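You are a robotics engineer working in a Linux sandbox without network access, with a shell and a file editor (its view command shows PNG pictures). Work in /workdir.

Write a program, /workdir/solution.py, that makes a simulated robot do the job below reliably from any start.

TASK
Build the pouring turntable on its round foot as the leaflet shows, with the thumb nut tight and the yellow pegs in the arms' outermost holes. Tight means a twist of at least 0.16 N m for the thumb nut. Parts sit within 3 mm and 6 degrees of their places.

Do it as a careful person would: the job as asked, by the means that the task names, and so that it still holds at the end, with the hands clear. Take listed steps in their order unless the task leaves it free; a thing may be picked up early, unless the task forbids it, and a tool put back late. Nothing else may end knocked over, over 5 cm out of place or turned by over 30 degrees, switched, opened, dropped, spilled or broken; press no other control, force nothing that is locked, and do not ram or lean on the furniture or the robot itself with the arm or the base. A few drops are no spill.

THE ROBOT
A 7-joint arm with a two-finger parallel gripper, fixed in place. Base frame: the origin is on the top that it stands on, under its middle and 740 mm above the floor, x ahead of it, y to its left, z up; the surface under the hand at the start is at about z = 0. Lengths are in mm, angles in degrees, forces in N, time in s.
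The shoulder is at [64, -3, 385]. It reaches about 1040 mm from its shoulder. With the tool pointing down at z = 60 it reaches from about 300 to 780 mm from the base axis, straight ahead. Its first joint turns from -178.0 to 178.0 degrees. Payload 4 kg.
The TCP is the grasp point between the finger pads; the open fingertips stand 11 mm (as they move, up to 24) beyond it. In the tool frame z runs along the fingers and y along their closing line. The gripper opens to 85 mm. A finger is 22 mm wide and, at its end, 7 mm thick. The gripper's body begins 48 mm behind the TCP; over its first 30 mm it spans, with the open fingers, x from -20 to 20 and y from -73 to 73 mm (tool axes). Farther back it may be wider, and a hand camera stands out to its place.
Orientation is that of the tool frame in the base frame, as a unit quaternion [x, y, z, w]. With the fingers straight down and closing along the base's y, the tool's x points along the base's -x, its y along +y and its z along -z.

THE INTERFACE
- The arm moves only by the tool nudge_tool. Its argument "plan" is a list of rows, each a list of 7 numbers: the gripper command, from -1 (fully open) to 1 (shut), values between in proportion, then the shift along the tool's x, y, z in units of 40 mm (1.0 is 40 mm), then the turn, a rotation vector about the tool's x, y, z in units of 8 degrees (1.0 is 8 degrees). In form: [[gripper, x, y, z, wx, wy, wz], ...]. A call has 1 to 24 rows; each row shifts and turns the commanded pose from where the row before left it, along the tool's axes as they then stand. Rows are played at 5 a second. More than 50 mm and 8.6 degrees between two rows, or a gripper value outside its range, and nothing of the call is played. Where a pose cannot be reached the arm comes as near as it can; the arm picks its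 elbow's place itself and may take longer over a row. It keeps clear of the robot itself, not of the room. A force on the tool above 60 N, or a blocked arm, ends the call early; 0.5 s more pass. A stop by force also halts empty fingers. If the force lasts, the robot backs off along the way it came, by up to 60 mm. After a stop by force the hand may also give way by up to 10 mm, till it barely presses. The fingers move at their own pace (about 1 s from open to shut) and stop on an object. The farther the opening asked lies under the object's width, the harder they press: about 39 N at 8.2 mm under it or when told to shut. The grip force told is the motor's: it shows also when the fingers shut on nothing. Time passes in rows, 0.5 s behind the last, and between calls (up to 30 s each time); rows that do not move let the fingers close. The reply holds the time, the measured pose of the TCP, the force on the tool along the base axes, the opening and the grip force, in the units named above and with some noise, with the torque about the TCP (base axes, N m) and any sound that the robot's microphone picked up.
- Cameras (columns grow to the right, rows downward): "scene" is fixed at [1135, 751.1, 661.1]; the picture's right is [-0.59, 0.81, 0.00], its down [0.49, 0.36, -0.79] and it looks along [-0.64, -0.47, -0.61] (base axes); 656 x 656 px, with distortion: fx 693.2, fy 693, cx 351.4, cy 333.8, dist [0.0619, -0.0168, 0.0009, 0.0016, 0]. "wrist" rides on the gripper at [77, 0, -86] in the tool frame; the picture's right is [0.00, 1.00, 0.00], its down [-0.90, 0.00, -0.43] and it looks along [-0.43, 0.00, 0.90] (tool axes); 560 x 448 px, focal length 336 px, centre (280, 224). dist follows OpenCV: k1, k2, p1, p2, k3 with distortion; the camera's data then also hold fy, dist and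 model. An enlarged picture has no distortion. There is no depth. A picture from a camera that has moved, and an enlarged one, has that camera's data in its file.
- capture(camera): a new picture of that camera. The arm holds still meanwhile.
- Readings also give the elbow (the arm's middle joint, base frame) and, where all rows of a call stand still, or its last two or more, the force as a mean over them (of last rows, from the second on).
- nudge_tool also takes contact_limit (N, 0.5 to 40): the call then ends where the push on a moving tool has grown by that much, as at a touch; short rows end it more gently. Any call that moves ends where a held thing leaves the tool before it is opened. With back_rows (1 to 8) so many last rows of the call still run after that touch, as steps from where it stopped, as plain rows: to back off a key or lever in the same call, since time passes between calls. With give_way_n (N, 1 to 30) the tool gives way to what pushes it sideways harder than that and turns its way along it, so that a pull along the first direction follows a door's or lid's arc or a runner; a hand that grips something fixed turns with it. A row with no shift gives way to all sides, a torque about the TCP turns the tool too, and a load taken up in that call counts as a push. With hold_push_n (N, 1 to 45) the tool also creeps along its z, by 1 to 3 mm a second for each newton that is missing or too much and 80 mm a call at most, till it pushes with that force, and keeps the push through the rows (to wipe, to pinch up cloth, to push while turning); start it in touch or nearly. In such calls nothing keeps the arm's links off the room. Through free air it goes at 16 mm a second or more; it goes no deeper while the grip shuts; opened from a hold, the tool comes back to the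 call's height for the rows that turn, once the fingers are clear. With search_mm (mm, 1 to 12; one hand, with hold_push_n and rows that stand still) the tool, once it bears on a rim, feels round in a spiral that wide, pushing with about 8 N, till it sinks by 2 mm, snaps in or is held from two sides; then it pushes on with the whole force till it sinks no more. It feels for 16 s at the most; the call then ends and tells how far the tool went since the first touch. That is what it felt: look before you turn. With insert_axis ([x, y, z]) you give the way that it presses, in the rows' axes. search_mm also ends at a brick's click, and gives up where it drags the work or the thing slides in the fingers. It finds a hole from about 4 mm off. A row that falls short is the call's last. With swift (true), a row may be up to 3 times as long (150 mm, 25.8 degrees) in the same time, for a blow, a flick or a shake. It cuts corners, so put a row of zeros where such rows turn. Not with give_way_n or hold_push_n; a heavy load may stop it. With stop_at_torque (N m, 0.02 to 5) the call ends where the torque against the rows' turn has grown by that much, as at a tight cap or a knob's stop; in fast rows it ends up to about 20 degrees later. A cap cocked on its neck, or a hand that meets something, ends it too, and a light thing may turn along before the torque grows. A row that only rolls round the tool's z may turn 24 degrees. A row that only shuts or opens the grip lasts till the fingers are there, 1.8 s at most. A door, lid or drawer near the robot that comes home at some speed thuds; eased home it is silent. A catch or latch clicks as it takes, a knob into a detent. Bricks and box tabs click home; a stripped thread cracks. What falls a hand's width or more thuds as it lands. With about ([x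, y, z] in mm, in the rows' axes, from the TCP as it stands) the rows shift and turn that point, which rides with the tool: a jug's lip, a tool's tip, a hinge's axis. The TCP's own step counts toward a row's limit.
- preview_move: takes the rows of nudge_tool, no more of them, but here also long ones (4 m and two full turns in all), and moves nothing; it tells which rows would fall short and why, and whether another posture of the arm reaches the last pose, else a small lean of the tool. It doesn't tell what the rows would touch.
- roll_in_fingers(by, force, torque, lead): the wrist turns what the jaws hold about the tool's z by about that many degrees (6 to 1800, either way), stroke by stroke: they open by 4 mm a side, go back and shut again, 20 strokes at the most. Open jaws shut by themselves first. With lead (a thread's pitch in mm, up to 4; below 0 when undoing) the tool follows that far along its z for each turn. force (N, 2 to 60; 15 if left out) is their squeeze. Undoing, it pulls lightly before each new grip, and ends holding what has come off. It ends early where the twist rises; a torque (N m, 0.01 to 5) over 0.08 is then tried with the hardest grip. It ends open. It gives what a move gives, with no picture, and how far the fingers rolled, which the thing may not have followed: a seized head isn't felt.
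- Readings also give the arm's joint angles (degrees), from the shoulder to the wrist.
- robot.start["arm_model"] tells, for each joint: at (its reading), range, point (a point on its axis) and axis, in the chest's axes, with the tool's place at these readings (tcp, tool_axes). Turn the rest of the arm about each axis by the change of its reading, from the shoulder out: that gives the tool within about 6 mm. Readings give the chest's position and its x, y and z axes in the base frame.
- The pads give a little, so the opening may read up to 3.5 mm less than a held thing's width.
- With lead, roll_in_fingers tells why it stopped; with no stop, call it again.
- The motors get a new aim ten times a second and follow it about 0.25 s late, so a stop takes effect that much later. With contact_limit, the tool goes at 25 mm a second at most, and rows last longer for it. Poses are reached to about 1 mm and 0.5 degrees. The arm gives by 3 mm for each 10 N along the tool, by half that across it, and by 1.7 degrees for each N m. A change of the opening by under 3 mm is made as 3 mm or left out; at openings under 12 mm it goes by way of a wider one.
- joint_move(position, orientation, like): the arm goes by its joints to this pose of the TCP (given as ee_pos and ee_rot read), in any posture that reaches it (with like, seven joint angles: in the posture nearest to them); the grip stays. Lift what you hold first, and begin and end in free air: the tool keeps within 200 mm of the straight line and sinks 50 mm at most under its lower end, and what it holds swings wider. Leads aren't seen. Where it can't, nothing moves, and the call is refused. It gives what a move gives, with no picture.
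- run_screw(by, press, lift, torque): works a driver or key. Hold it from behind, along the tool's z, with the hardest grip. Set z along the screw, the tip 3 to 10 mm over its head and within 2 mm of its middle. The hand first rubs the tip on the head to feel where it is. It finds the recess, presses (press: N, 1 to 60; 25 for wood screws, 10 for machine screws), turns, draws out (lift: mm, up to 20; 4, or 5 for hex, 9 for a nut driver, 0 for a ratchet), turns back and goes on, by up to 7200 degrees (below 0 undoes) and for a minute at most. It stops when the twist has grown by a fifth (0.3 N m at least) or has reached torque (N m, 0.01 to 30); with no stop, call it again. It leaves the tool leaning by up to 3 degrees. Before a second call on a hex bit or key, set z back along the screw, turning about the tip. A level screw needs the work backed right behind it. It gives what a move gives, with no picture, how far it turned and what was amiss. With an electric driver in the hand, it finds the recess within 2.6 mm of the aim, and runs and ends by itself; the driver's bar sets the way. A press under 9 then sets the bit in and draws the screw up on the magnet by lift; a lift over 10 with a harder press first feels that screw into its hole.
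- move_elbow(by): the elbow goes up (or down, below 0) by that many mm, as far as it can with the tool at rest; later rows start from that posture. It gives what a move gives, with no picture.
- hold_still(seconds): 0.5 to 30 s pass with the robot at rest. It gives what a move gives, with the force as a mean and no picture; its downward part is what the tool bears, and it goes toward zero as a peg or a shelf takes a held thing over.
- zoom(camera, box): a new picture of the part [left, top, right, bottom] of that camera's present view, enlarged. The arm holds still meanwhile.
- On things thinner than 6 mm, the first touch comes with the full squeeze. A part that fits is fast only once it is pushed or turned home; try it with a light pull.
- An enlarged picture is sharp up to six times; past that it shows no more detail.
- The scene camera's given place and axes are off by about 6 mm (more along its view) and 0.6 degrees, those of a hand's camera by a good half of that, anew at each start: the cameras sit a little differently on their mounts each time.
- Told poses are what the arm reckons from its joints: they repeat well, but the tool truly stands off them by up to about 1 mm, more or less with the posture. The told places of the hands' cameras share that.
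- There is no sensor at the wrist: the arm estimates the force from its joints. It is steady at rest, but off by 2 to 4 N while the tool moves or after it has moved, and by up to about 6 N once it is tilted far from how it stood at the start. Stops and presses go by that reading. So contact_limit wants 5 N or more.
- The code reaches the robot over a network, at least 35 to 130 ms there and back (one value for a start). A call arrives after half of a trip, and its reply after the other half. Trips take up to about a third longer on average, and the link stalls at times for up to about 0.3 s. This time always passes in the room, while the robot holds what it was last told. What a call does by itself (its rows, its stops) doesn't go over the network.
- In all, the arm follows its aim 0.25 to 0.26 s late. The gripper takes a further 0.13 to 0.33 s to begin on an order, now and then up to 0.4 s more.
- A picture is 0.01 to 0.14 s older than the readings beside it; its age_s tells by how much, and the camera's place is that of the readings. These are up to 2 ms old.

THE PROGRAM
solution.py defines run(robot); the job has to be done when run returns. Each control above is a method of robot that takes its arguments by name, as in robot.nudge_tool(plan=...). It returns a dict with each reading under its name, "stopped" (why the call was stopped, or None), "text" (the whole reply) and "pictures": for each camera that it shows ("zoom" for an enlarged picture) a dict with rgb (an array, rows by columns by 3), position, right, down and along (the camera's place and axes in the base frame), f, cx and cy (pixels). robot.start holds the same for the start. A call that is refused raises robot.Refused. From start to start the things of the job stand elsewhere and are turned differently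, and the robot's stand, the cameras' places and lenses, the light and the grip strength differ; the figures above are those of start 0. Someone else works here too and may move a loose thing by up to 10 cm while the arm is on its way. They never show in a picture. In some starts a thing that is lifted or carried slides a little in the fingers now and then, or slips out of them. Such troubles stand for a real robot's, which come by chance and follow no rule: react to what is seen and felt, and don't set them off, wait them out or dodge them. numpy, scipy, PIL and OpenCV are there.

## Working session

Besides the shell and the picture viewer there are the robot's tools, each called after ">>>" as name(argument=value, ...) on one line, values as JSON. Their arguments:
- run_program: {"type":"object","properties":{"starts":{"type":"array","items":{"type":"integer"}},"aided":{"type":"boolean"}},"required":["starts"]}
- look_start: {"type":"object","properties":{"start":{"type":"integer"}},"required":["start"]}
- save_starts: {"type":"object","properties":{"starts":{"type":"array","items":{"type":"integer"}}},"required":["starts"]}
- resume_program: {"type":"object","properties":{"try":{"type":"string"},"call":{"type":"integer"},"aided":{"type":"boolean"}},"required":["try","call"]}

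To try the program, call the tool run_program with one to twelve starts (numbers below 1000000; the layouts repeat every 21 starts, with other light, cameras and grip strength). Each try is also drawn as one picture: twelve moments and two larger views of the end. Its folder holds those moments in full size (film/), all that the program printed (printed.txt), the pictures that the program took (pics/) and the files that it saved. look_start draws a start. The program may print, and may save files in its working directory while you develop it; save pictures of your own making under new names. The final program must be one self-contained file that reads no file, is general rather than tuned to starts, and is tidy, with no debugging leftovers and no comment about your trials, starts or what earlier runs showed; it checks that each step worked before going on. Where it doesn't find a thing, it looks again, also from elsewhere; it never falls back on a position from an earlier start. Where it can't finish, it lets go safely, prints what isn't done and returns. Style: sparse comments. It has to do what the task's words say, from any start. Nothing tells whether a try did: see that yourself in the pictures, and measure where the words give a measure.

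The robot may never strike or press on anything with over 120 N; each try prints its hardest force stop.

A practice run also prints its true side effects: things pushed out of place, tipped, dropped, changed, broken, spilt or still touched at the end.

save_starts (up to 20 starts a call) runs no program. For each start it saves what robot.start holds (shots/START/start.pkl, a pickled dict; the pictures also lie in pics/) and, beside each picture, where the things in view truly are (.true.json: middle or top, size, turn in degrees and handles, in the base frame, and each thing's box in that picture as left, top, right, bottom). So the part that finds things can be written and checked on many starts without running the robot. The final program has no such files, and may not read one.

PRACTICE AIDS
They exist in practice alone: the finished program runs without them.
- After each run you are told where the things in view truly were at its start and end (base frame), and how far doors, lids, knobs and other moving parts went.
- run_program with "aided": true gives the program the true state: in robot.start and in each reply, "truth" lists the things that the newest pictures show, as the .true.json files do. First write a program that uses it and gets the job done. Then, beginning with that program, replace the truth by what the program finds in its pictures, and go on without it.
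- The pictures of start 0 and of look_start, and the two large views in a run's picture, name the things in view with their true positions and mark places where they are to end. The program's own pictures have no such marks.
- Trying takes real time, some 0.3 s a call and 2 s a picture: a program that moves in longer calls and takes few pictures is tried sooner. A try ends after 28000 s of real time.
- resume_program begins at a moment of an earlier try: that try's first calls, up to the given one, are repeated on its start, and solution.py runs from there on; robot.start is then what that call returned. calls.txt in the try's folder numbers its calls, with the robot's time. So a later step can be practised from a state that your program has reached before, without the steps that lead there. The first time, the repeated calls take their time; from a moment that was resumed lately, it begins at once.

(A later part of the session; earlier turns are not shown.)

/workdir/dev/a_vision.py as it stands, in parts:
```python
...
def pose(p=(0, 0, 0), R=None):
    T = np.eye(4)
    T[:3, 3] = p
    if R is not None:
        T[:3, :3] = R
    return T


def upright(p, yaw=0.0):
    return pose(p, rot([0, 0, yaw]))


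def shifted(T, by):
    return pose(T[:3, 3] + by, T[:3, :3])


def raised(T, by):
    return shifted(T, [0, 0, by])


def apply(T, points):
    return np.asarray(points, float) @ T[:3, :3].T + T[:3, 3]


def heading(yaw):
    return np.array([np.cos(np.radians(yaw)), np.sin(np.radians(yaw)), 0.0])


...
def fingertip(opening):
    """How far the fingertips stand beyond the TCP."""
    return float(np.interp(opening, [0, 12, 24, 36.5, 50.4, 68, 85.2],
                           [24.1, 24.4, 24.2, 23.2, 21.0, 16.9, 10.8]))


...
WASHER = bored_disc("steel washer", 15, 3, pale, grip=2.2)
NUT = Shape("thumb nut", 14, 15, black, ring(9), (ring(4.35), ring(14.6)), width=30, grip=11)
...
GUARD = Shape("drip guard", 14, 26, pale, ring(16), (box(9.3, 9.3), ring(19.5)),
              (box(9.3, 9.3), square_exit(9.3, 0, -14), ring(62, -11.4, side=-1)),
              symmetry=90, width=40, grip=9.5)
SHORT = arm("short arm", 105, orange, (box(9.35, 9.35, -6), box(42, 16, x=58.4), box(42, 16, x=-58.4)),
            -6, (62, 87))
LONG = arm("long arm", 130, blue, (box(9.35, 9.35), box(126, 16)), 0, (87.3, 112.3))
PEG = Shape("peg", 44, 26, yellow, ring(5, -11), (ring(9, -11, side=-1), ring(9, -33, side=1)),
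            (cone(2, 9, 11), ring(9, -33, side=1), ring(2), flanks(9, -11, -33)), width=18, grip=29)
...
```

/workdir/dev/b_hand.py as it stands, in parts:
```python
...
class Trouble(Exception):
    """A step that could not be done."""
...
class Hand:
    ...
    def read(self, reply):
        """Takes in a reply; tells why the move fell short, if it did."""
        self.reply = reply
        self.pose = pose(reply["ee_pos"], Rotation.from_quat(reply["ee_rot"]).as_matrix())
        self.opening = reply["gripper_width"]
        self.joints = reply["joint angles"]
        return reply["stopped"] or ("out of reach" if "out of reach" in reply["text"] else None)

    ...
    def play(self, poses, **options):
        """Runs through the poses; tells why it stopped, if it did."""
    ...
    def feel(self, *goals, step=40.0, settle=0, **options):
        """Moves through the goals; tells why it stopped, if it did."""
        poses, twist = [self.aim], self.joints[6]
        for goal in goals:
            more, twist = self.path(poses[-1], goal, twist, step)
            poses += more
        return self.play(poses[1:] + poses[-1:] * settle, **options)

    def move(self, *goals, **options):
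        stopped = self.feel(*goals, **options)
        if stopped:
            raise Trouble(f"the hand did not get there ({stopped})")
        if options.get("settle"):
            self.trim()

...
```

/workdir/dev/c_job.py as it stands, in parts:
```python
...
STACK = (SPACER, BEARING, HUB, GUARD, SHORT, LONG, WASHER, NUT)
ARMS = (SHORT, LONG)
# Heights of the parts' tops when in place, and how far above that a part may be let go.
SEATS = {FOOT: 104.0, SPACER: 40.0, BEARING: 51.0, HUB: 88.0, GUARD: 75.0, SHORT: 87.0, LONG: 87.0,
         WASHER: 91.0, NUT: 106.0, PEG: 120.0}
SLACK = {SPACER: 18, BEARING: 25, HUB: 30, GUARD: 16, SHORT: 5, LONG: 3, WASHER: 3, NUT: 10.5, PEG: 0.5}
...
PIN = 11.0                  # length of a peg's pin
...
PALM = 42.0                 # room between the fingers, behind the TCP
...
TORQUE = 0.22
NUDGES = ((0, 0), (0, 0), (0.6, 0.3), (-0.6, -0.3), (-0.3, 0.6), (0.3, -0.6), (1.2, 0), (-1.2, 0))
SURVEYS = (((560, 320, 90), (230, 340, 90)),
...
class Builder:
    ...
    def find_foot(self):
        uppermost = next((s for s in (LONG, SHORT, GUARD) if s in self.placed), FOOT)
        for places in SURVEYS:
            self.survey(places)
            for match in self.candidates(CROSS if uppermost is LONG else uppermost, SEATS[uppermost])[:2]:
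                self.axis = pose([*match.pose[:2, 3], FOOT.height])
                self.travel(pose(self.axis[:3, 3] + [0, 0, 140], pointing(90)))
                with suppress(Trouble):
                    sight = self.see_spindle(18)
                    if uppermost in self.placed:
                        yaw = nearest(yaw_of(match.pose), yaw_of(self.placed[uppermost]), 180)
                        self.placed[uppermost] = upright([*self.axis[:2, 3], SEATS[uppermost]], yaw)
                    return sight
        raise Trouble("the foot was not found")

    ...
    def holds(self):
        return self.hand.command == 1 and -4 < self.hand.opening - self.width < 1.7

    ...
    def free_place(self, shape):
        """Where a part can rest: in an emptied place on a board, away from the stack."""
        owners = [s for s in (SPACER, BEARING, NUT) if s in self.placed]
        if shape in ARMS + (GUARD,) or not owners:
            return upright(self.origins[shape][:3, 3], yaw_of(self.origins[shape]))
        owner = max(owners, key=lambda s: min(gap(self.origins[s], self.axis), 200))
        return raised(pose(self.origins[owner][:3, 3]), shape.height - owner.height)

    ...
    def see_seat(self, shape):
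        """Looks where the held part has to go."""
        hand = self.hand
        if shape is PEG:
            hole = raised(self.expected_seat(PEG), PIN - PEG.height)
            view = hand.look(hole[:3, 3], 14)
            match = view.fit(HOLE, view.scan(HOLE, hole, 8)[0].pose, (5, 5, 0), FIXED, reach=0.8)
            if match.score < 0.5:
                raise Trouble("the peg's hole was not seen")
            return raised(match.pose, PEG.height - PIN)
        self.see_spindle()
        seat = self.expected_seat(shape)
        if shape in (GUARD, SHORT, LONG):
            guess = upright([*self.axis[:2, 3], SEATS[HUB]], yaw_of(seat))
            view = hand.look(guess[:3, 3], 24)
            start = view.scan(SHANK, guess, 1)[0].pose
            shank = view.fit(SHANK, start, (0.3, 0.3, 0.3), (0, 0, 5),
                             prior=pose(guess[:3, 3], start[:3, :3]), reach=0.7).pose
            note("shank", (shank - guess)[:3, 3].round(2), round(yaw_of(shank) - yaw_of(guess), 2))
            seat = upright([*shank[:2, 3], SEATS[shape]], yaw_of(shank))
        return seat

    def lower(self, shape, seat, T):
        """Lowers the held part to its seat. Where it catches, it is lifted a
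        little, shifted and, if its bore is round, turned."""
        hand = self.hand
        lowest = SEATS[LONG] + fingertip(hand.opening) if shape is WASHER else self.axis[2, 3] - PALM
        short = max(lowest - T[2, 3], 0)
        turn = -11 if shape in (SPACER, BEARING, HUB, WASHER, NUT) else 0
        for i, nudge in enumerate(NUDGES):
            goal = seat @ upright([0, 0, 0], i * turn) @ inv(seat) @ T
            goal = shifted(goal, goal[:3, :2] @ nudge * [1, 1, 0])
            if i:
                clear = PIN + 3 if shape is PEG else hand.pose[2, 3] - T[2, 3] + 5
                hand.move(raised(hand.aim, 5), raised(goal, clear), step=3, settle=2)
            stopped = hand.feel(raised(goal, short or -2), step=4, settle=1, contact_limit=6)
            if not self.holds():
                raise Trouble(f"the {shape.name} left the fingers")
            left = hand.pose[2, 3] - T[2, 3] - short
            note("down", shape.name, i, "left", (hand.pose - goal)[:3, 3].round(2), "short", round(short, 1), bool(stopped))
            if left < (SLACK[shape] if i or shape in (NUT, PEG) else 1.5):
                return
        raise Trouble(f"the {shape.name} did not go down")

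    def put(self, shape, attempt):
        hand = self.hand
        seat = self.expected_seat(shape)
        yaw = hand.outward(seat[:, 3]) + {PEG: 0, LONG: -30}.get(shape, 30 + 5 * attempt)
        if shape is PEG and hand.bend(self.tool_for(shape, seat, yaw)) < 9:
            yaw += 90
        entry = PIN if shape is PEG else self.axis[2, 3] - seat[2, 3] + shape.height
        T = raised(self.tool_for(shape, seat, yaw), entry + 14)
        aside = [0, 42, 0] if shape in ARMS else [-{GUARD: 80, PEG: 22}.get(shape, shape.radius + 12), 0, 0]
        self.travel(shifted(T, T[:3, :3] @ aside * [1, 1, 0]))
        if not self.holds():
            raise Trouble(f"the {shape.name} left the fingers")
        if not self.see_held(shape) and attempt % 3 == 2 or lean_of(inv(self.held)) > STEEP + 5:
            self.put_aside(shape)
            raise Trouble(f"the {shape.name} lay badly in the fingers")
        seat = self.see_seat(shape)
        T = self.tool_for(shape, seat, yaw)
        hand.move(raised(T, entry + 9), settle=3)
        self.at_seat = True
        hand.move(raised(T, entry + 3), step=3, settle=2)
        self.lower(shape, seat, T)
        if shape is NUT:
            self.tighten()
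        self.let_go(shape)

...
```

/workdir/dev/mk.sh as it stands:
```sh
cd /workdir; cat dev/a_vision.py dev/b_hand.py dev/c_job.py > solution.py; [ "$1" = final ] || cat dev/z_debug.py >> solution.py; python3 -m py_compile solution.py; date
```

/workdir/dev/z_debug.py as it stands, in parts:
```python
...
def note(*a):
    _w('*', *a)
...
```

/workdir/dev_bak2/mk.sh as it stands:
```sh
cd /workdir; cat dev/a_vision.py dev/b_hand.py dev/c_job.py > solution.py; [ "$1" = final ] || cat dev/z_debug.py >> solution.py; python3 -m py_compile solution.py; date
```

```bash
cd /workdir; python3 - <<'E'
p='dev/c_job.py'; s=open(p).read()
old=s[s.index("    def lower(self, shape, seat, T):"):s.index("    def put(self, shape, attempt):")]
new='''    def rub(self, seat, goal):
        """Circles, pressing lightly, on whatever the held part has caught on."""
        pressed = raised(goal, self.hand.pose[2, 3] - goal[2, 3] - 2.5)
        circle = [shifted(turned_about(seat, 1.5 * np.sin(1.3 * i)) @ pressed,
                          heading(45 * i) * min(0.4 + 0.06 * i, 1.3)) for i in range(22)]
        self.hand.play(circle + [pressed] * 2)

    def lower(self, shape, seat, T):
        """Lowers the held part to its seat. Where it catches, it is lifted a
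        little, shifted and turned."""
        hand = self.hand
        lowest = SEATS[LONG] + fingertip(hand.opening) if shape is WASHER else self.axis[2, 3] - PALM
        short = max(lowest - T[2, 3], 0)

        def descend(goal):
            hand.feel(raised(goal, short or -2), step=4, settle=1, contact_limit=6)
            if not self.holds():
                raise Trouble(f"the {shape.name} left the fingers")
            note("down", shape.name, i, "left", (hand.pose - goal)[:3, 3].round(2), "short", round(short, 1))
            return hand.pose[2, 3] - T[2, 3] - short

        for i, (*shift, turn) in enumerate(NUDGES):
            goal = turned_about(seat, turn if shape in KEYED + (PEG,) else -11 * i) @ T
            goal = shifted(goal, goal[:3, :2] @ shift * [1, 1, 0])
            if i:
                clear = PIN + 3 if shape is PEG else hand.pose[2, 3] - T[2, 3] + 5
                hand.move(raised(hand.aim, 5), raised(goal, clear), step=3, settle=2)
            left = descend(goal)
            if shape in KEYED and left > 3:
                self.rub(seat, goal)
                left = descend(goal)
            if left < (SLACK[shape] if i or shape in (NUT, PEG) else 1.5):
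                return
        raise Trouble(f"the {shape.name} did not go down")

'''
s=s.replace(old,new)
s=s.replace("NUDGES = ((0, 0), (0, 0), (0.6, 0.3), (-0.6, -0.3), (-0.3, 0.6), (0.3, -0.6), (1.2, 0), (-1.2, 0))",
"NUDGES = ((0, 0, 0), (0, 0, 0), (0.6, 0.3, -0.8), (-0.6, -0.3, 0.8), (-0.3, 0.6, 0), (0.3, -0.6, 0),\n          (1.2, 0, 0.8), (-1.2, 0, -0.8))")
s=s.replace("ARMS = (SHORT, LONG)\n","ARMS = (SHORT, LONG)\nKEYED = (GUARD, SHORT, LONG)            # these fit the hub's square shank\n")
s=s.replace("        if shape in (GUARD, SHORT, LONG):\n","        if shape in KEYED:\n")
s=s.replace("if shape in ARMS + (GUARD,) or not owners","if shape in KEYED or not owners")
s=s.replace("for s in (LONG, SHORT, GUARD) if s in","for s in KEYED[::-1] if s in")
open(p,'w').write(s)
p='dev/a_vision.py'; s=open(p).read()
s=s.replace('''def apply(T, points):''','''def turned_about(T, angle):
    """The motion that turns things about the upright line through T."""
    return upright(T[:3, 3], angle) @ pose(-T[:3, 3])


def apply(T, points):''')
open(p,'w').write(s)
E
sh dev/mk.sh
```

```text
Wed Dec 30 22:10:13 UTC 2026
```

>>> run_program(starts=[3,5,6,8])

```text
start 3: the program ran to its end; ended at 3975 s after 309 calls; force stops 1, the hardest at 60 N; side effects: none; picture: runs/016_start3/film.png
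truly, at the start (base frame, mm): turntable foot middle [479.0, 218.0, 52.0], turned -157.0 degrees; brass spacer middle [260.0, 389.0, 15.0], turned 171.0 degrees; thrust bearing middle [250.0, 320.0, 15.0], turned 171.0 degrees; turntable hub middle [236.0, 231.0, 27.0], turned -169.0 degrees; drip guard middle [108.0, 256.0, 16.0], turned -179.0 degrees; short turntable arm middle [776.0, 323.0, 15.0], turned -85.0 degrees; long turntable arm middle [856.0, 329.0, 15.0], turned -85.0 degrees; steel washer middle [175.0, 408.0, 19.0], turned 171.0 degrees; canvas peg middle [674.0, 404.0, 34.0], turned -175.0 degrees; canvas peg middle [679.0, 344.0, 34.0], turned -175.0 degrees; canvas peg middle [684.0, 285.0, 34.0], turned -175.0 degrees; canvas peg middle [689.0, 225.0, 34.0], turned -175.0 degrees; thumb nut middle [91.0, 405.0, 16.0], turned 171.0 degrees; parts board middle [161.0, 303.0, 9.0], turned 171.0 degrees
truly, at the end (base frame, mm): turntable foot middle [479.0, 218.0, 52.0], turned -157.0 degrees; drip guard middle [478.0, 218.0, 68.0], turned 161.0 degrees; short turntable arm middle [479.0, 218.0, 81.0], turned -109.0 degrees; long turntable arm middle [479.0, 218.0, 81.0], turned 161.0 degrees; steel washer middle [479.0, 218.0, 89.0], turned -64.0 degrees; canvas peg middle [674.0, 404.0, 34.0], turned -175.0 degrees; canvas peg middle [679.0, 344.0, 34.0], turned -175.0 degrees; canvas peg middle [684.0, 285.0, 34.0], turned -175.0 degrees; canvas peg middle [689.0, 225.0, 34.0], turned -175.0 degrees; thumb nut middle [479.0, 217.0, 99.0], turned 101.0 degrees; turntable leaflet middle [445.0, -60.0, 133.0], turned 177.0 degrees; parts board middle [766.0, 322.0, 12.0], turned -175.0 degrees; parts board middle [161.0, 303.0, 9.0], turned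 171.0 degrees
Not done, still to be fitted: thumb nut, peg, peg, peg, peg

start 5: the program ran to its end; ended at 614 s after 297 calls; force stops 0; side effects: none; picture: runs/016_start5/film.png
truly, at the start (base frame, mm): turntable foot middle [424.0, 251.0, 52.0], turned -175.0 degrees; brass spacer middle [222.0, 406.0, 15.0], turned 173.0 degrees; thrust bearing middle [214.0, 336.0, 15.0], turned 173.0 degrees; turntable hub middle [203.0, 247.0, 27.0], turned -167.0 degrees; drip guard middle [75.0, 267.0, 16.0], turned -177.0 degrees; short turntable arm middle [743.0, 288.0, 15.0], turned -87.0 degrees; long turntable arm middle [823.0, 292.0, 15.0], turned -87.0 degrees; steel washer middle [136.0, 421.0, 19.0], turned 173.0 degrees; canvas peg middle [644.0, 373.0, 34.0], turned -177.0 degrees; canvas peg middle [647.0, 313.0, 34.0], turned -177.0 degrees; canvas peg middle [650.0, 253.0, 34.0], turned -177.0 degrees; canvas peg middle [654.0, 193.0, 34.0], turned -177.0 degrees; thumb nut middle [52.0, 416.0, 16.0], turned 173.0 degrees; parts board middle [126.0, 316.0, 9.0], turned 173.0 degrees
truly, at the end (base frame, mm): turntable foot middle [424.0, 251.0, 52.0], turned -175.0 degrees; drip guard middle [423.0, 251.0, 68.0], turned 169.0 degrees; short turntable arm middle [423.0, 251.0, 81.0], turned -101.0 degrees; long turntable arm middle [423.0, 251.0, 81.0], turned 168.0 degrees; steel washer middle [424.0, 251.0, 89.0], turned 166.0 degrees; canvas peg middle [533.0, 228.0, 98.0], turned 176.0 degrees; canvas peg middle [314.0, 273.0, 98.0], turned -158.0 degrees; canvas peg middle [440.0, 336.0, 98.0], turned -158.0 degrees; canvas peg middle [406.0, 166.0, 98.0], turned -169.0 degrees; thumb nut middle [424.0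, 251.0, 99.0], turned 153.0 degrees; parts board middle [733.0, 287.0, 12.0], turned -177.0 degrees; turntable leaflet middle [393.0, -34.0, 133.0], turned 178.0 degrees
brass spacer: the brass spacer is not where it was seen
brass spacer: the fingers missed the brass spacer
long arm: the hand did not get there (stopped in row 6: the held thing left the tool; the commanded pose is now the measured one)
The turntable is built.

start 6: the program ran to its end; ended at 635 s after 303 calls; force stops 0; side effects: none; picture: runs/016_start6/film.png
truly, at the start (base frame, mm): turntable foot middle [468.0, 261.0, 52.0], turned -170.0 degrees; brass spacer middle [286.0, 398.0, 15.0], turned 172.0 degrees; thrust bearing middle [276.0, 329.0, 15.0], turned 172.0 degrees; turntable hub middle [263.0, 240.0, 27.0], turned -168.0 degrees; drip guard middle [135.0, 263.0, 16.0], turned -178.0 degrees; short turntable arm middle [783.0, 284.0, 15.0], turned -88.0 degrees; long turntable arm middle [863.0, 287.0, 15.0], turned -88.0 degrees; steel washer middle [200.0, 415.0, 19.0], turned 172.0 degrees; canvas peg middle [684.0, 370.0, 34.0], turned -178.0 degrees; canvas peg middle [687.0, 310.0, 34.0], turned -178.0 degrees; canvas peg middle [689.0, 250.0, 34.0], turned -178.0 degrees; canvas peg middle [692.0, 190.0, 34.0], turned -178.0 degrees; thumb nut middle [116.0, 412.0, 16.0], turned 172.0 degrees; parts board middle [187.0, 311.0, 9.0], turned 172.0 degrees
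truly, at the end (base frame, mm): turntable foot middle [466.0, 260.0, 52.0], turned -170.0 degrees; drip guard middle [465.0, 260.0, 68.0], turned 156.0 degrees; short turntable arm middle [465.0, 260.0, 81.0], turned -114.0 degrees; long turntable arm middle [465.0, 260.0, 81.0], turned 156.0 degrees; steel washer middle [465.0, 260.0, 89.0], turned 152.0 degrees; canvas peg middle [567.0, 214.0, 99.0], turned 174.0 degrees; canvas peg middle [363.0, 306.0, 97.0], turned -160.0 degrees; canvas peg middle [500.0, 339.0, 98.0], turned -160.0 degrees; canvas peg middle [429.0, 181.0, 98.0], turned -157.0 degrees; thumb nut middle [466.0, 260.0, 99.0], turned 158.0 degrees; parts board middle [773.0, 283.0, 12.0], turned -178.0 degrees; turntable leaflet middle [412.0, -29.0, 133.0], turned -178.0 degrees
The turntable is built.

start 8: the program ran to its end; ended at 611 s after 285 calls; force stops 0; side effects: none; picture: runs/016_start8/film.png
truly, at the start (base frame, mm): turntable foot middle [426.0, 190.0, 52.0], turned 173.0 degrees; brass spacer middle [230.0, 408.0, 15.0], turned 174.0 degrees; thrust bearing middle [223.0, 338.0, 15.0], turned 174.0 degrees; turntable hub middle [213.0, 248.0, 27.0], turned -166.0 degrees; drip guard middle [84.0, 267.0, 16.0], turned -176.0 degrees; short turntable arm middle [732.0, 308.0, 15.0], turned -100.0 degrees; long turntable arm middle [811.0, 294.0, 15.0], turned -100.0 degrees; steel washer middle [144.0, 422.0, 19.0], turned 174.0 degrees; canvas peg middle [655.0, 414.0, 34.0], turned 170.0 degrees; canvas peg middle [644.0, 355.0, 34.0], turned 170.0 degrees; canvas peg middle [634.0, 296.0, 34.0], turned 170.0 degrees; canvas peg middle [623.0, 237.0, 34.0], turned 170.0 degrees; thumb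 nut middle [60.0, 416.0, 16.0], turned 174.0 degrees; turntable leaflet middle [476.0, -32.0, 133.0], turned -177.0 degrees
truly, at the end (base frame, mm): turntable foot middle [428.0, 190.0, 52.0], turned 172.0 degrees; drip guard middle [429.0, 190.0, 68.0], turned 163.0 degrees; short turntable arm middle [429.0, 190.0, 81.0], turned -107.0 degrees; long turntable arm middle [429.0, 190.0, 81.0], turned 163.0 degrees; steel washer middle [428.0, 190.0, 89.0], turned 154.0 degrees; canvas peg middle [536.0, 158.0, 98.0], turned 153.0 degrees; canvas peg middle [454.0, 274.0, 98.0], turned 173.0 degrees; canvas peg middle [322.0, 222.0, 98.0], turned -177.0 degrees; canvas peg middle [404.0, 107.0, 98.0], turned 169.0 degrees; thumb nut middle [428.0, 190.0, 99.0], turned -125.0 degrees; turntable leaflet middle [476.0, -32.0, 133.0], turned -177.0 degrees; parts board middle [723.0, 310.0, 12.0], turned 170.0 degrees
thrust bearing: the thrust bearing did not go down
The turntable is built.
```

```bash
cd /workdir; awk '/install steel washer/,0' runs/016_start3/log.txt | grep -v '^    scan' | cut -c1-330 | sed -n '20,75p'
```

```text
    fit v48 steel washer: [463.45 194.04 120.95] yaw -24.2 tilt 0.1 score 1.00 [1.   0.99 1.  ]
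    fit v48 steel washer: [463.45 194.04 120.95] yaw -24.2 tilt 0.1 score 1.00 [1.   0.99 1.  ]
    fit v48 steel washer: [461.61 191.19 117.4 ] yaw -24.2 tilt 0.1 score 0.54 [0.38 0.5  0.75]
    fit v48 steel washer: [463.48 194.08 121.02] yaw -24.2 tilt 0.1 score 1.00 [1.   0.99 1.  ]
* held steel washer expected [-0.64  0.   15.53] moved [-0.29 -0.13  0.4 ] [-0.  0.  0.] 1.0
  [v49 t=222.9 real=251 off=[-0.7   0.72  0.15] noise=0.064 light=114]
    fit v49 spindle: [478.16 216.51 104.  ] yaw 0.0 tilt 0.0 score 0.99 [1.   1.   1.   0.97]
  >> t 224.6 [478.8, 218.2, 131.8] yaw 58 F [-0.2, -2.2, 0.4] w 30.0 j [44, 44, 27, 101, -29, 41, 55] 
  >> t 226.0 [478.3, 216.9, 125.8] yaw 57 F [0.6, -2.1, -0.6] w 30.0 j [44, 45, 26, 101, -29, 40, 55] 
  >> t 227.5 [479.1, 217.3, 110.4] yaw 57 F [0.1, -1.9, -0.5] w 30.0 j [44, 47, 26, 101, -32, 38, 57] 
* down steel washer 0 left [0.31 0.04 3.47] short 3.8
  >> t 228.5 [479.1, 217.3, 110.4] yaw 58 F [1.2, -1.9, 0.1] w 40.5 j [44, 47, 26, 101, -31, 38, 58] 
  >> t 230.1 [479.1, 217.1, 155.6] yaw 58 F [1.0, -2.6, -0.2] w 40.5 j [46, 42, 29, 100, -28, 44, 55] 
  [v50 t=230.1 real=262 off=[-0.78  0.6   0.21] noise=0.061 light=148]
    fit v50 spindle: [478.6  216.72 104.  ] yaw 0.0 tilt 0.0 score 1.00 [1. 1. 1. 1.]
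  [v51 t=230.1 real=262 off=[-0.78  0.49  0.12] noise=0.063 light=149]
    fit v51 steel washer: [478.19 216.42  90.05] yaw 72.4 tilt 0.0 score 0.88 [0.81 0.99 0.85]
* placed steel washer [-0.41 -0.3  -0.95] 0.88 [0.81 0.99 0.85]
* ==== install thumb nut state_7.pkl t 230.1
  >> t 234.6 [91.4, 404.3, 93.3] yaw 86 F [-0.7, -1.2, 0.0] w 60.5 j [96, 43, 15, 115, -25, 24, 24] 
  [v52 t=234.6 real=265 off=[-0.88  0.58  0.12] noise=0.054 light=185]
    fit v52 thumb nut: [ 91.44 403.2   21.33] yaw 0.0 tilt 0.0 score 0.90 [1.  0.8]
  >> t 236.4 [91.7, 403.9, 63.5] yaw 86 F [0.8, 0.1, 0.8] w 40.5 j [94, 47, 12, 115, -26, 20, 25] 
  [v53 t=236.4 real=268 off=[-0.67  0.7   0.01] noise=0.066 light=164]
    fit v53 thumb nut: [ 91.35 403.13  21.69] yaw 0.0 tilt 0.0 score 0.91 [1.   0.82]
    fit v53 thumb nut: [ 91.44 403.77  22.98] yaw 0.0 tilt 0.0 score 0.88 [1.   0.75]
  >> t 237.5 [91.6, 403.7, 65.5] yaw 86 F [0.3, -0.5, -0.1] w 40.5 j [94, 47, 12, 115, -26, 20, 25] 
  >> t 239.0 [90.6, 403.4, 43.5] yaw 86 F [1.7, -1.2, 0.4] w 40.5 j [92, 50, 10, 115, -27, 16, 26] 
  >> t 240.2 [91.1, 404.0, 35.6] yaw 86 F [-1.0, -0.3, 0.4] w 40.5 j [91, 51, 9, 115, -27, 15, 26] 
  >> t 241.5 [91.0, 404.0, 35.6] yaw 86 F [-1.3, -0.4, 0.7] w 30.0 j [91, 51, 9, 115, -27, 15, 26] 
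* picked thumb nut 30.0 [-0.44  0.23 -0.1 ] lean 0.0 bend 14.4 part [ 91.4 403.8  23. ]
  >> t 242.9 [91.1, 404.0, 65.4] yaw 86 F [1.3, -0.7, -0.6] w 30.0 j [93, 46, 11, 115, -26, 19, 25] 
  >> t 247.0 [463.9, 193.7, 142.9] yaw 57 F [0.0, -1.8, -1.4] w 30.0 j [42, 41, 25, 106, -27, 38, 56] 
  [v54 t=247.0 real=281 off=[-0.77  0.39  0.04] noise=0.076 light=132]
    fit v54 thumb nut: [463.35 193.33 129.16] yaw -28.3 tilt 0.0 score 0.93 [1.   0.85]
    fit v54 thumb nut: [463.35 193.32 129.16] yaw -28.3 tilt 0.0 score 0.93 [1.   0.85]
    fit v54 thumb nut: [463.35 193.32 129.16] yaw -28.3 tilt 0.0 score 0.92 [1.   0.84]
    fit v54 thumb nut: [463.35 193.32 129.16] yaw -28.3 tilt 0.0 score 0.91 [1.   0.82]
    fit v54 thumb nut: [463.35 193.32 129.15] yaw -28.3 tilt 0.1 score 0.92 [1.   0.84]
* held thumb nut expected [-0.27  0.   12.62] moved [-0.63 -0.16  1.21] [ 0. -0.  0.] 0.93
  [v55 t=247.0 real=281 off=[-0.77  0.39  0.04] noise=0.064 light=139]
    fit v55 spindle: [478.37 216.85 104.  ] yaw 0.0 tilt 0.0 score 1.00 [1. 1. 1. 1.]
  >> t 248.7 [478.8, 217.5, 140.4] yaw 57 F [-0.4, -0.6, -0.9] w 30.0 j [43, 43, 25, 101, -27, 41, 54] 
  >> t 250.0 [479.0, 217.6, 134.7] yaw 57 F [-0.2, -1.6, -0.4] w 30.0 j [43, 44, 25, 101, -27, 40, 54] 
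  >> t 251.4 [479.3, 217.5, 129.5] yaw 57 F [-0.7, -1.8, -0.3] w 30.0 j [42, 44, 24, 101, -27, 39, 54] !! ["stopped in row 4: the force on the tool changed by as much as was asked; the commanded pose now lies on the row's line, as far along as the tool got"]
* down thumb nut 0 left [0.31 0.07 9.67] short 0
  >> t 275.7 [478.4, 216.8, 127.4] yaw -3 F [0.3, -1.2, -0.2] w 0.0 j [44, 45, 27, 102, -30, 40, -3] !! ['fingers rolled: 240.0', 'strokes: 2', 'stopped: the grip shut on nothing']
  >> t 277.0 [478.4, 216.8, 127.3] yaw -3 F [1.3, -0.7, -0.1] w 40.0 j [44, 45, 27, 102, -30, 40, -3] 
  >> t 278.6 [479.0, 216.8, 172.3] yaw -3 F [1.2, -0.8, -0.3] w 40.0 j [46, 40, 29, 100, -26, 46, -6] 
  [v56 t=278.6 real=350 off=[-0.56  0.3   0.23] noise=0.060 light=162]
    fit v56 thumb nut: [478.42 216.85 101.19] yaw 72.4 tilt 0.0 score 0.44 [0.75 0.14]
    fit v56 thumb nut: [478.39 216.84 108.66] yaw 72.4 tilt 0.0 score 0.15 [0.25 0.05]
    fit v56 thumb nut: [478.41 216.89 108.65] yaw 72.4 tilt 0.0 score 0.15 [0.23 0.08]
* placed thumb nut [ 0.05 -0.   -4.81] 0.44 [0.75 0.14]
  >> t 282.2 [532.9, 118.8, 175.1] yaw -63 F [1.2, -0.6, -1.2] w 85.2 j [41, 45, 44, 97, -39, 53, -43] 
  [v57 t=282.2 real=353 off=[-0.54  0.39 -0.08] noise=0.062 light=197]
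```

```bash
cd /workdir; for s in 5 6 8; do echo == $s; grep -E '^\*|PRINT' runs/016_start$s/log.txt | grep -v '====' | cut -c1-130; done
```

```text
== 5
* calibration [  1.3    0.09   2.4   -0.04   0.03  -0.   423.81 250.38 104.01] [-0.    0.   -0.02 -0.02  0.03 -0.01 -0.01  0.02]
PRINT brass spacer: the brass spacer is not where it was seen
* picked brass spacer 0.0 [0.39 0.59 9.99] lean 0.0 bend 19.7 part [171.3 425.9  20.9]
PRINT brass spacer: the fingers missed the brass spacer
* picked brass spacer 24.1 [-0.32 -0.22  0.43] lean 0.0 bend 19.7 part [170.1 426.   21. ]
* held brass spacer expected [ 0.47  0.   14.63] moved [0.32 0.02 0.25] [ 0. -0. -0.] 1.0
* down brass spacer 0 left [ 0.14 -0.43  6.82] short 7.1
* placed brass spacer [ 0.04 -0.53  0.59] 0.8 [0.62 0.83 0.96]
* picked thrust bearing 33.9 [ 0.07 -0.13  0.19] lean 0.5 bend 9.5 part [214.2 335.7  19.9]
* held thrust bearing expected [ 0.03  0.   14.43] moved [0.23 0.03 0.08] [ 0. -0. -0.] 1.0
* down thrust bearing 0 left [-0.03 -0.62 -0.31] short 0
* placed thrust bearing [-0.22 -0.6   0.3 ] 0.82 [0.64 0.93 0.89]
* picked hub 17.9 [0.04 0.6  0.53] lean 8.5 bend 9.4 part [204.  246.8  45.9]
* held hub expected [-3.33  0.    5.76] moved [-0.61  0.02  0.83] [ 0.   -0.   -0.84] 0.99
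* down hub 0 left [ 0.03 -0.04 -0.63] short 0
* placed hub [-0.27 -0.17 -0.81] 0.93 [0.81 0.89 0.96 0.99 1.  ]
* picked drip guard 39.5 [-0.37  0.11  0.63] lean 9.5 bend 9.7 part [ 75.3 267.3  23. ]
* held drip guard expected [-1.4   0.   14.72] moved [ 0.13 -0.    2.65] [-0.   -0.   -0.41] 1.0
* shank [-0.12  0.31 -0.07] -0.04
* down drip guard 0 left [0.31 0.11 0.08] short 0
* placed drip guard [-0.59  0.04  0.13] 0.77 [0.78 0.54 1.  ]
* picked short arm 32.5 [-0.3  -0.06 -0.05] lean 2.5 bend 69.9 part [743.8 286.8  20.9]
* held short arm expected [32.19  0.   14.05] moved [0.22 0.28 0.59] [-0.69 -0.9  -0.22] 0.88
* shank [-0.26  0.12 -0.09] 0.84
* down short arm 0 left [ 0.29  0.12 -0.47] short 0
* placed short arm [-0.23 -0.04 -1.1 ] 0.7 [0.78 1.   1.   0.   0.27 0.88  nan 1.  ]
* picked long arm 32.5 [-0.08  0.13  0.34] lean 2.5 bend 69.4 part [742.1 288.8  20.9]
PRINT long arm: the hand did not get there (stopped in row 6: the held thing left the tool; the commanded pose is now the measured
* picked long arm 31.9 [0.55 0.11 0.51] lean 0.0 bend 71.6 part [729.5 285.8  20.9]
* held long arm expected [31.94  0.   13.94] moved [ 0.52 -0.02  0.16] [ 0.43 -0.97 -0.07] 0.96
* shank [-0.18  0.33 -0.  ] -0.47
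* down long arm 0 left [-0.03 -0.27  4.62] short 0
* down long arm 0 left [-0.23  0.23 -0.38] short 0
* placed long arm [-0.3   0.29 -0.6 ] 0.77 [1.   0.99 0.1  1.    nan  nan  nan]
* picked steel washer 29.1 [-0.49  1.47  5.06] lean 0.0 bend 17.8 part [145.5 418.5  19.9]
* held steel washer expected [-1.47  0.   20.57] moved [0.29 0.   0.25] [ 0. -0.  0.] 1.0
* down steel washer 0 left [-0.26  0.36 -0.63] short 0
* placed steel washer [-0.19  0.31 -0.44] 0.9 [0.81 0.99 0.9 ]
* picked thumb nut 29.7 [0.02 0.29 0.13] lean 0.0 bend 16.1 part [ 52.6 415.9  23. ]
* held thumb nut expected [-0.22  0.   12.85] moved [-0.58 -0.05  0.54] [-0. -0.  0.] 0.89
* down thumb nut 0 left [ 0.02 -0.52  6.61] short 0
* placed thumb nut [-0.25  0.11 -0.54] 0.85 [0.97 0.72]
* picked peg 17.9 [-0.14  0.24 -0.37] lean 0.0 bend 50.3 part [653.8 191.8  56. ]
* held peg expected [ 0.09  0.   -5.06] moved [-0.05 -0.03  0.25] [-0.  0. -0.] 0.92
* down peg 0 left [-0.48 -0.77 -2.39] short 0
* placed peg [ 0.06  0.32 -1.02] 0.98 [0.97 1.   0.95 1.  ]
* picked peg 17.9 [-0.2   0.45  0.25] lean 0.0 bend 53.8 part [651.  251.9  56. ]
* held peg expected [-0.01  0.   -4.45] moved [-0.29  0.01  0.16] [ 0.  0. -0.] 0.95
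* down peg 0 left [ 0.15  0.02 -0.9 ] short 0
* placed peg [ 0.28  0.05 -0.37] 0.98 [0.99 1.   0.95 1.  ]
* picked peg 17.6 [0.4  0.32 0.12] lean 0.0 bend 58.5 part [647.4 311.8  56. ]
* held peg expected [-0.48  0.   -4.58] moved [-0.08  0.08  0.33] [ 0. -0.  0.] 0.95
* down peg 0 left [-0.15  0.17 -1.65] short 0
* placed peg [ 0.8   1.17 -0.55] 0.99 [0.99 1.   0.97 1.  ]
* picked peg 17.6 [0.02 0.18 0.43] lean 0.0 bend 65.3 part [644.3 371.7  56. ]
* held peg expected [-0.12  0.   -4.27] moved [-0.28  0.    0.25] [-0.  0.  0.] 0.95
* down peg 0 left [-0.37  0.19 -2.18] short 0
* placed peg [-0.48 -0.57 -0.23] 0.97 [0.96 1.   0.93 1.  ]
PRINT The turntable is built.
== 6
* calibration [  0.91   2.68  -3.81  -0.02  -0.39  -0.2  467.34 261.11 103.98] [-0.03 -0.    0.03 -0.02  0.02  0.05 -0.02 -0.03]
* picked brass spacer 22.8 [ 0.11  0.03 -0.44] lean 0.0 bend 22.5 part [285.8 398.3  22.5]
* held brass spacer expected [-0.14  0.   13.76] moved [ 0.81  0.06 -0.09] [-0. -0. -0.] 1.0
* down brass spacer 0 left [0.15 0.1  8.43] short 8.3
* placed brass spacer [-0.11  0.45  0.97] 0.84 [0.71 0.84 0.98]
* picked thrust bearing 35.3 [0.21 0.67 0.51] lean 0.0 bend 12.6 part [276.1 328.9  21.5]
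* held thrust bearing expected [-0.66  0.   14.76] moved [ 0.47  0.09 -0.21] [-0. -0. -0.] 0.95
* down thrust bearing 0 left [0.17 0.09 1.65] short 0
* down thrust bearing 1 left [ 0.02 -0.01  7.05] short 0
* placed thrust bearing [-0.19  0.09  6.76] 0.84 [0.69 0.94 0.9 ]
* picked thrust bearing 35.5 [-0.47 -0.77  0.2 ] lean 0.0 bend 30.5 part [467.6 261.3  57.8]
* held thrust bearing expected [ 0.84  0.   14.43] moved [ 0.45  0.07 -0.28] [ 0. -0. -0.] 0.96
* down thrust bearing 0 left [ 0.14 -0.31  1.54] short 0
* down thrust bearing 1 left [ 0.54 -0.24  7.14] short 0
* placed thrust bearing [0.05 0.03 6.86] 0.86 [0.69 0.91 0.97]
* picked thrust bearing 35.5 [ 0.2  -0.08 -0.  ] lean 0.0 bend 30.5 part [467.7 261.   57.9]
* held thrust bearing expected [-0.14  0.   14.24] moved [ 0.5   0.06 -0.53] [ 0. -0.  0.] 0.97
* down thrust bearing 0 left [-0.03  0.66  1.99] short 0
* down thrust bearing 1 left [0.14 0.53 3.49] short 0
* placed thrust bearing [-0.34  0.22  2.85] 0.85 [0.67 0.94 0.93]
* picked hub 18.0 [0.52 0.11 0.1 ] lean 5.0 bend 9.5 part [263.2 239.3  46.1]
* held hub expected [-2.28  0.    4.51] moved [ 0.62  0.06 -0.69] [-0.   -0.   -0.16] 0.99
* down hub 0 left [-0.07 -0.03  2.03] short 0
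* down hub 1 left [ 0.27 -0.12  2.13] short 0
* placed hub [ 0.18 -0.24  1.92] 0.9 [0.76 0.87 0.95 0.95 0.97]
* picked drip guard 40.1 [-0.12 -0.3  -0.36] lean 8.5 bend 9.4 part [135.7 264.2  25.2]
* held drip guard expected [-1.07  0.   13.46] moved [0.03 0.07 0.06] [ 0.   -0.    0.03] 0.94
* shank [ 0.03 -0.49  0.36] 0.42
* down drip guard 0 left [0.79 0.5  3.67] short 0
* down drip guard 0 left [0.59 0.9  3.37] short 0
* down drip guard 1 left [0.69 1.1  3.17] short 0
* down drip guard 1 left [0.29 0.6  2.87] short 0
* placed drip guard [0.01 0.09 2.08] 0.64 [0.69 0.23 1.  ]
* picked short arm 32.4 [-0.54  0.44  0.44] lean 8.5 bend 63.7 part [782.1 283.9  21.1]
* held short arm expected [31.83  0.   18.44] moved [ 0.82  0.6  -1.43] [ 0.2  -0.75  0.29] 0.94
* shank [-0.09 -0.45  0.44] -0.24
* down short arm 0 left [0.2  0.57 2.22] short 0
* down short arm 1 left [0.7  0.87 2.22] short 0
* placed short arm [0.08 0.04 0.31] 0.73 [0.59 0.95 0.94 0.08 0.62 0.93  nan 1.  ]
* picked long arm 32.4 [-0.08  0.9   0.59] lean 5.5 bend 67.4 part [765.3 284.   21.1]
* held long arm expected [31.39  0.   16.51] moved [ 0.65  0.34 -1.55] [ 0.13 -0.59  0.12] 1.0
* shank [-0.08 -0.51  0.3 ] 0.12
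* down long arm 0 left [ 1.14  0.12 13.93] short 0
* down long arm 0 left [0.34 0.32 2.23] short 0
* down long arm 1 left [0.24 0.32 2.03] short 0
* placed long arm [0.03 0.6  1.35] 0.79 [1.   0.87 0.41 0.88  nan  nan  nan]
* picked steel washer 30.0 [0.26 0.27 0.31] lean 0.0 bend 19.7 part [200.4 415.6  21.7]
* held steel washer expected [-0.32  0.   15.83] moved [0.21 0.06 0.04] [ 0. -0.  0.] 1.0
* down steel washer 0 left [0.25 0.18 4.03] short 3.8
* placed steel washer [0.08 0.46 1.51] 0.92 [0.83 0.97 0.95]
* picked thumb nut 30.0 [-0.04 -0.08  1.01] lean 0.0 bend 16.0 part [116.2 411.6  23.1]
* held thumb nut expected [ 0.11  0.   13.72] moved [ 0.41  0.07 -1.32] [ 0. -0. -0.] 0.9
* down thumb nut 0 left [0.52 0.42 8.7 ] short 0
* placed thumb nut [-0.26 -0.52  0.67] 0.87 [1.   0.74]
* picked peg 18.0 [-0.27  0.25 -0.05] lean 0.0 bend 57.3 part [691.5 189.6  56.1]
* held peg expected [ 0.18  0.   -4.75] moved [ 0.48  0.11 -0.9 ] [ 0. -0. -0.] 0.96
* down peg 0 left [-0.02  0.24 -1.65] short 0
* placed peg [-0.69  0.2   1.31] 0.98 [0.96 1.   0.95 1.  ]
* picked peg 18.0 [ 0.24 -0.67  0.06] lean 0.0 bend 61.1 part [688.6 249.4  56. ]
* held peg expected [ 0.04  0.   -4.64] moved [ 0.97  0.01 -1.37] [-0. -0. -0.] 0.97
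* down peg 0 left [ 0.16  0.03 -1.89] short 0
* placed peg [ 1.07 -1.36  1.09] 0.98 [0.99 1.   0.95 1.  ]
* picked peg 18.0 [ 0.22 -0.47 -0.04] lean 0.0 bend 66.9 part [686.1 309.4  56. ]
* held peg expected [ 0.02  0.   -4.74] moved [ 0.69  0.09 -0.85] [ 0. -0.  0.] 0.97
* down peg 0 left [ 0.49  0.28 -2.11] short 0
* placed peg [1.46 0.68 0.41] 0.98 [0.96 1.   0.95 1.  ]
* picked peg 17.5 [ 0.04 -0.09  0.46] lean 1.0 bend 73.2 part [683.6 369.3  56. ]
* held peg expected [ 0.51  0.   -4.24] moved [ 0.86  0.03 -0.98] [-0. -0. -0.] 0.99
* down peg 0 left [ 0.49  0.23 -1.55] short 0
* placed peg [-0.73 -2.27  2.39] 0.98 [0.96 1.   0.95 1.  ]
PRINT The turntable is built.
== 8
* calibration [ -1.1    0.47  -4.93   0.08  -0.18  -0.05 425.85 189.86 103.98] [-0.01 -0.01  0.03  0.   -0.02  0.04 -0.   -0.04]
* picked brass spacer 22.8 [-0.5   0.57  0.46] lean 0.0 bend 19.4 part [229.4 406.1  18.7]
* held brass spacer expected [-0.33  0.   14.66] moved [-0.   -0.01  0.19] [-0.  0. -0.] 0.99
* down brass spacer 0 left [-0.38 -0.14  6.76] short 7.2
* placed brass spacer [ 0.21 -0.12  0.01] 0.8 [0.67 0.8  0.94]
* picked thrust bearing 34.3 [-0.02  0.38  0.37] lean 0.5 bend 9.8 part [222.1 336.4  17.7]
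* held thrust bearing expected [-0.45  0.   14.61] moved [-0.11 -0.01  0.06] [-0.  0. -0.] 0.93
* down thrust bearing 0 left [-0.31 -0.01 46.13] short 0
* down thrust bearing 1 left [-0.5  -0.03 37.13] short 0
* down thrust bearing 2 left [-1.14 -0.24 41.73] short 0
* down thrust bearing 3 left [ 0.13  0.35 40.03] short 0
* down thrust bearing 4 left [-0.82  1.65 38.23] short 0
* down thrust bearing 5 left [-0.96 -0.3  42.33] short 0
* down thrust bearing 6 left [ 0.94  1.42 50.13] short 0
* down thrust bearing 7 left [ 2.89  0.56 49.73] short 0
PRINT thrust bearing: the thrust bearing did not go down
* held thrust bearing expected [-0.56 -0.01 14.67] moved [ 0.08  0.01 -0.2 ] [-0.  0.  0.] 0.97
* down thrust bearing 0 left [-0.3  -0.01 46.63] short 0
* down thrust bearing 1 left [-0.69 -0.05 -1.37] short 0
* placed thrust bearing [-0.16 -0.11 -0.29] 0.84 [0.76 0.91 0.83]
* picked hub 17.8 [ 0.5  -0.12  0.31] lean 8.5 bend 9.5 part [213.7 246.6  43.5]
* held hub expected [-2.59  0.    5.41] moved [-0.32  0.01  0.15] [-0.    0.    0.75] 0.94
* down hub 0 left [-0.16 -0.98 -2.17] short 0
* placed hub [-0.03  0.19  0.03] 0.7 [0.86 0.59 0.9  0.65 0.5 ]
* picked drip guard 39.5 [0.38 0.28 1.61] lean 10.0 bend 10.2 part [ 84.3 265.6  21.4]
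* held drip guard expected [-1.5   0.   15.83] moved [ 0.61 -0.   -0.33] [-0.25  0.39  0.07] 0.97
* shank [-0.11  0.21 -0.07] -1.88
* down drip guard 0 left [ 0.09 -0.44 -1.18] short 0
* placed drip guard [-0.41  0.1   0.77] 0.43 [0.36 0.48 0.46]
* picked short arm 31.8 [-0.24  0.22  1.47] lean 0.5 bend 72.1 part [732.4 306.3  17.2]
* held short arm expected [31.88  0.   15.17] moved [-0.04  0.1  -1.38] [ 0.1  -0.75  0.08] 0.8
* shank [-0.07 -0.47  0.32] 3.31
* down short arm 0 left [-0.32 -0.35 -1.43] short 0
* placed short arm [ 0.28 -0.51 -1.67] 0.57 [0.81 1.   0.71 0.43 0.12 0.5   nan 0.44]
* picked long arm 32.5 [-0.69  1.04  1.51] lean 3.0 bend 69.1 part [747.6 304.9  17.6]
* held long arm expected [31.29  0.   16.47] moved [ 0.57  0.69 -0.64] [ 0.3  -0.38  0.28] 0.98
* shank [0.23 0.19 0.09] 0.55
* down long arm 0 left [-0.48 -0.42  3.3 ] short 0
* down long arm 0 left [-0.58 -0.52 -2.2 ] short 0
* placed long arm [-0.36 -0.57 -2.65] 0.68 [0.98 0.97 0.13 0.62  nan  nan  nan]
* picked steel washer 30.1 [0.35 0.9  0.9 ] lean 0.0 bend 18.4 part [143.9 420.2  17.4]
* held steel washer expected [-0.96  0.   22.42] moved [ 0.16  0.06 -0.96] [-0.  0.  0.] 1.0
* down steel washer 0 left [-0.61 -0.64 -2.06] short 0
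* placed steel washer [-0.06 -0.28 -1.4 ] 0.86 [0.81 0.97 0.78]
* picked thumb nut 29.7 [0.61 0.04 0.22] lean 0.0 bend 15.3 part [ 59.8 413.6  19.8]
* held thumb nut expected [-0.06  0.   12.94] moved [-0.18  0.02 -0.02] [-0.  0. -0.] 0.83
* down thumb nut 0 left [0.89 0.28 8.58] short 0
* placed thumb nut [-0.23  0.17  0.98] 0.63 [0.75 0.52]
* picked peg 17.8 [0.38 0.53 0.26] lean 0.0 bend 47.3 part [621.1 236.2  53. ]
* held peg expected [-0.56  0.   -4.44] moved [ 0.01 -0.02 -0.75] [-0.  0.  0.] 0.92
* down peg 0 left [-0.27 -0.47  0.49] short 0
* placed peg [ 0.14  0.56 -2.76] 0.98 [0.93 1.   0.97 1.  ]
* picked peg 17.8 [0.33 0.21 0.67] lean 0.0 bend 62.3 part [643.1 354.1  53. ]
* held peg expected [-0.37  0.   -4.03] moved [-0.08 -0.07 -0.27] [-0.  0. -0.] 0.96
* down peg 0 left [1.1  0.72 1.6 ] short 0
* down peg 1 left [1.2  0.72 1.6 ] short 0
* down peg 2 left [0.83 0.54 2.2 ] short 0
* down peg 3 left [ 0.27  0.12 -1.8 ] short 0
* placed peg [-1.23  0.49 -2.5 ] 1.0 [1. 1. 1. 1.]
* picked peg 17.8 [-0.61 -0.42 -0.34] lean 0.0 bend 53.8 part [631.9 295.   53. ]
* held peg expected [ 0.75  0.   -5.03] moved [ 0.3   0.08 -0.79] [0. 0. 0.] 0.94
* down peg 0 left [-0.67  0.25 -2.37] short 0
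* placed peg [ 0.28  0.75 -2.63] 0.97 [0.96 1.   0.93 1.  ]
* picked peg 17.5 [-0.14 -0.01  0.27] lean 1.0 bend 72.4 part [653.7 413.   53. ]
* held peg expected [ 0.62  0.   -4.43] moved [ 0.35 -0.03 -0.49] [-0.  0. -0.] 0.92
* down peg 0 left [-0.7  -0.05 -2.06] short 0
* placed peg [-0.57  0.3  -2.25] 1.0 [0.99 1.   1.   1.  ]
PRINT The turntable is built.
```

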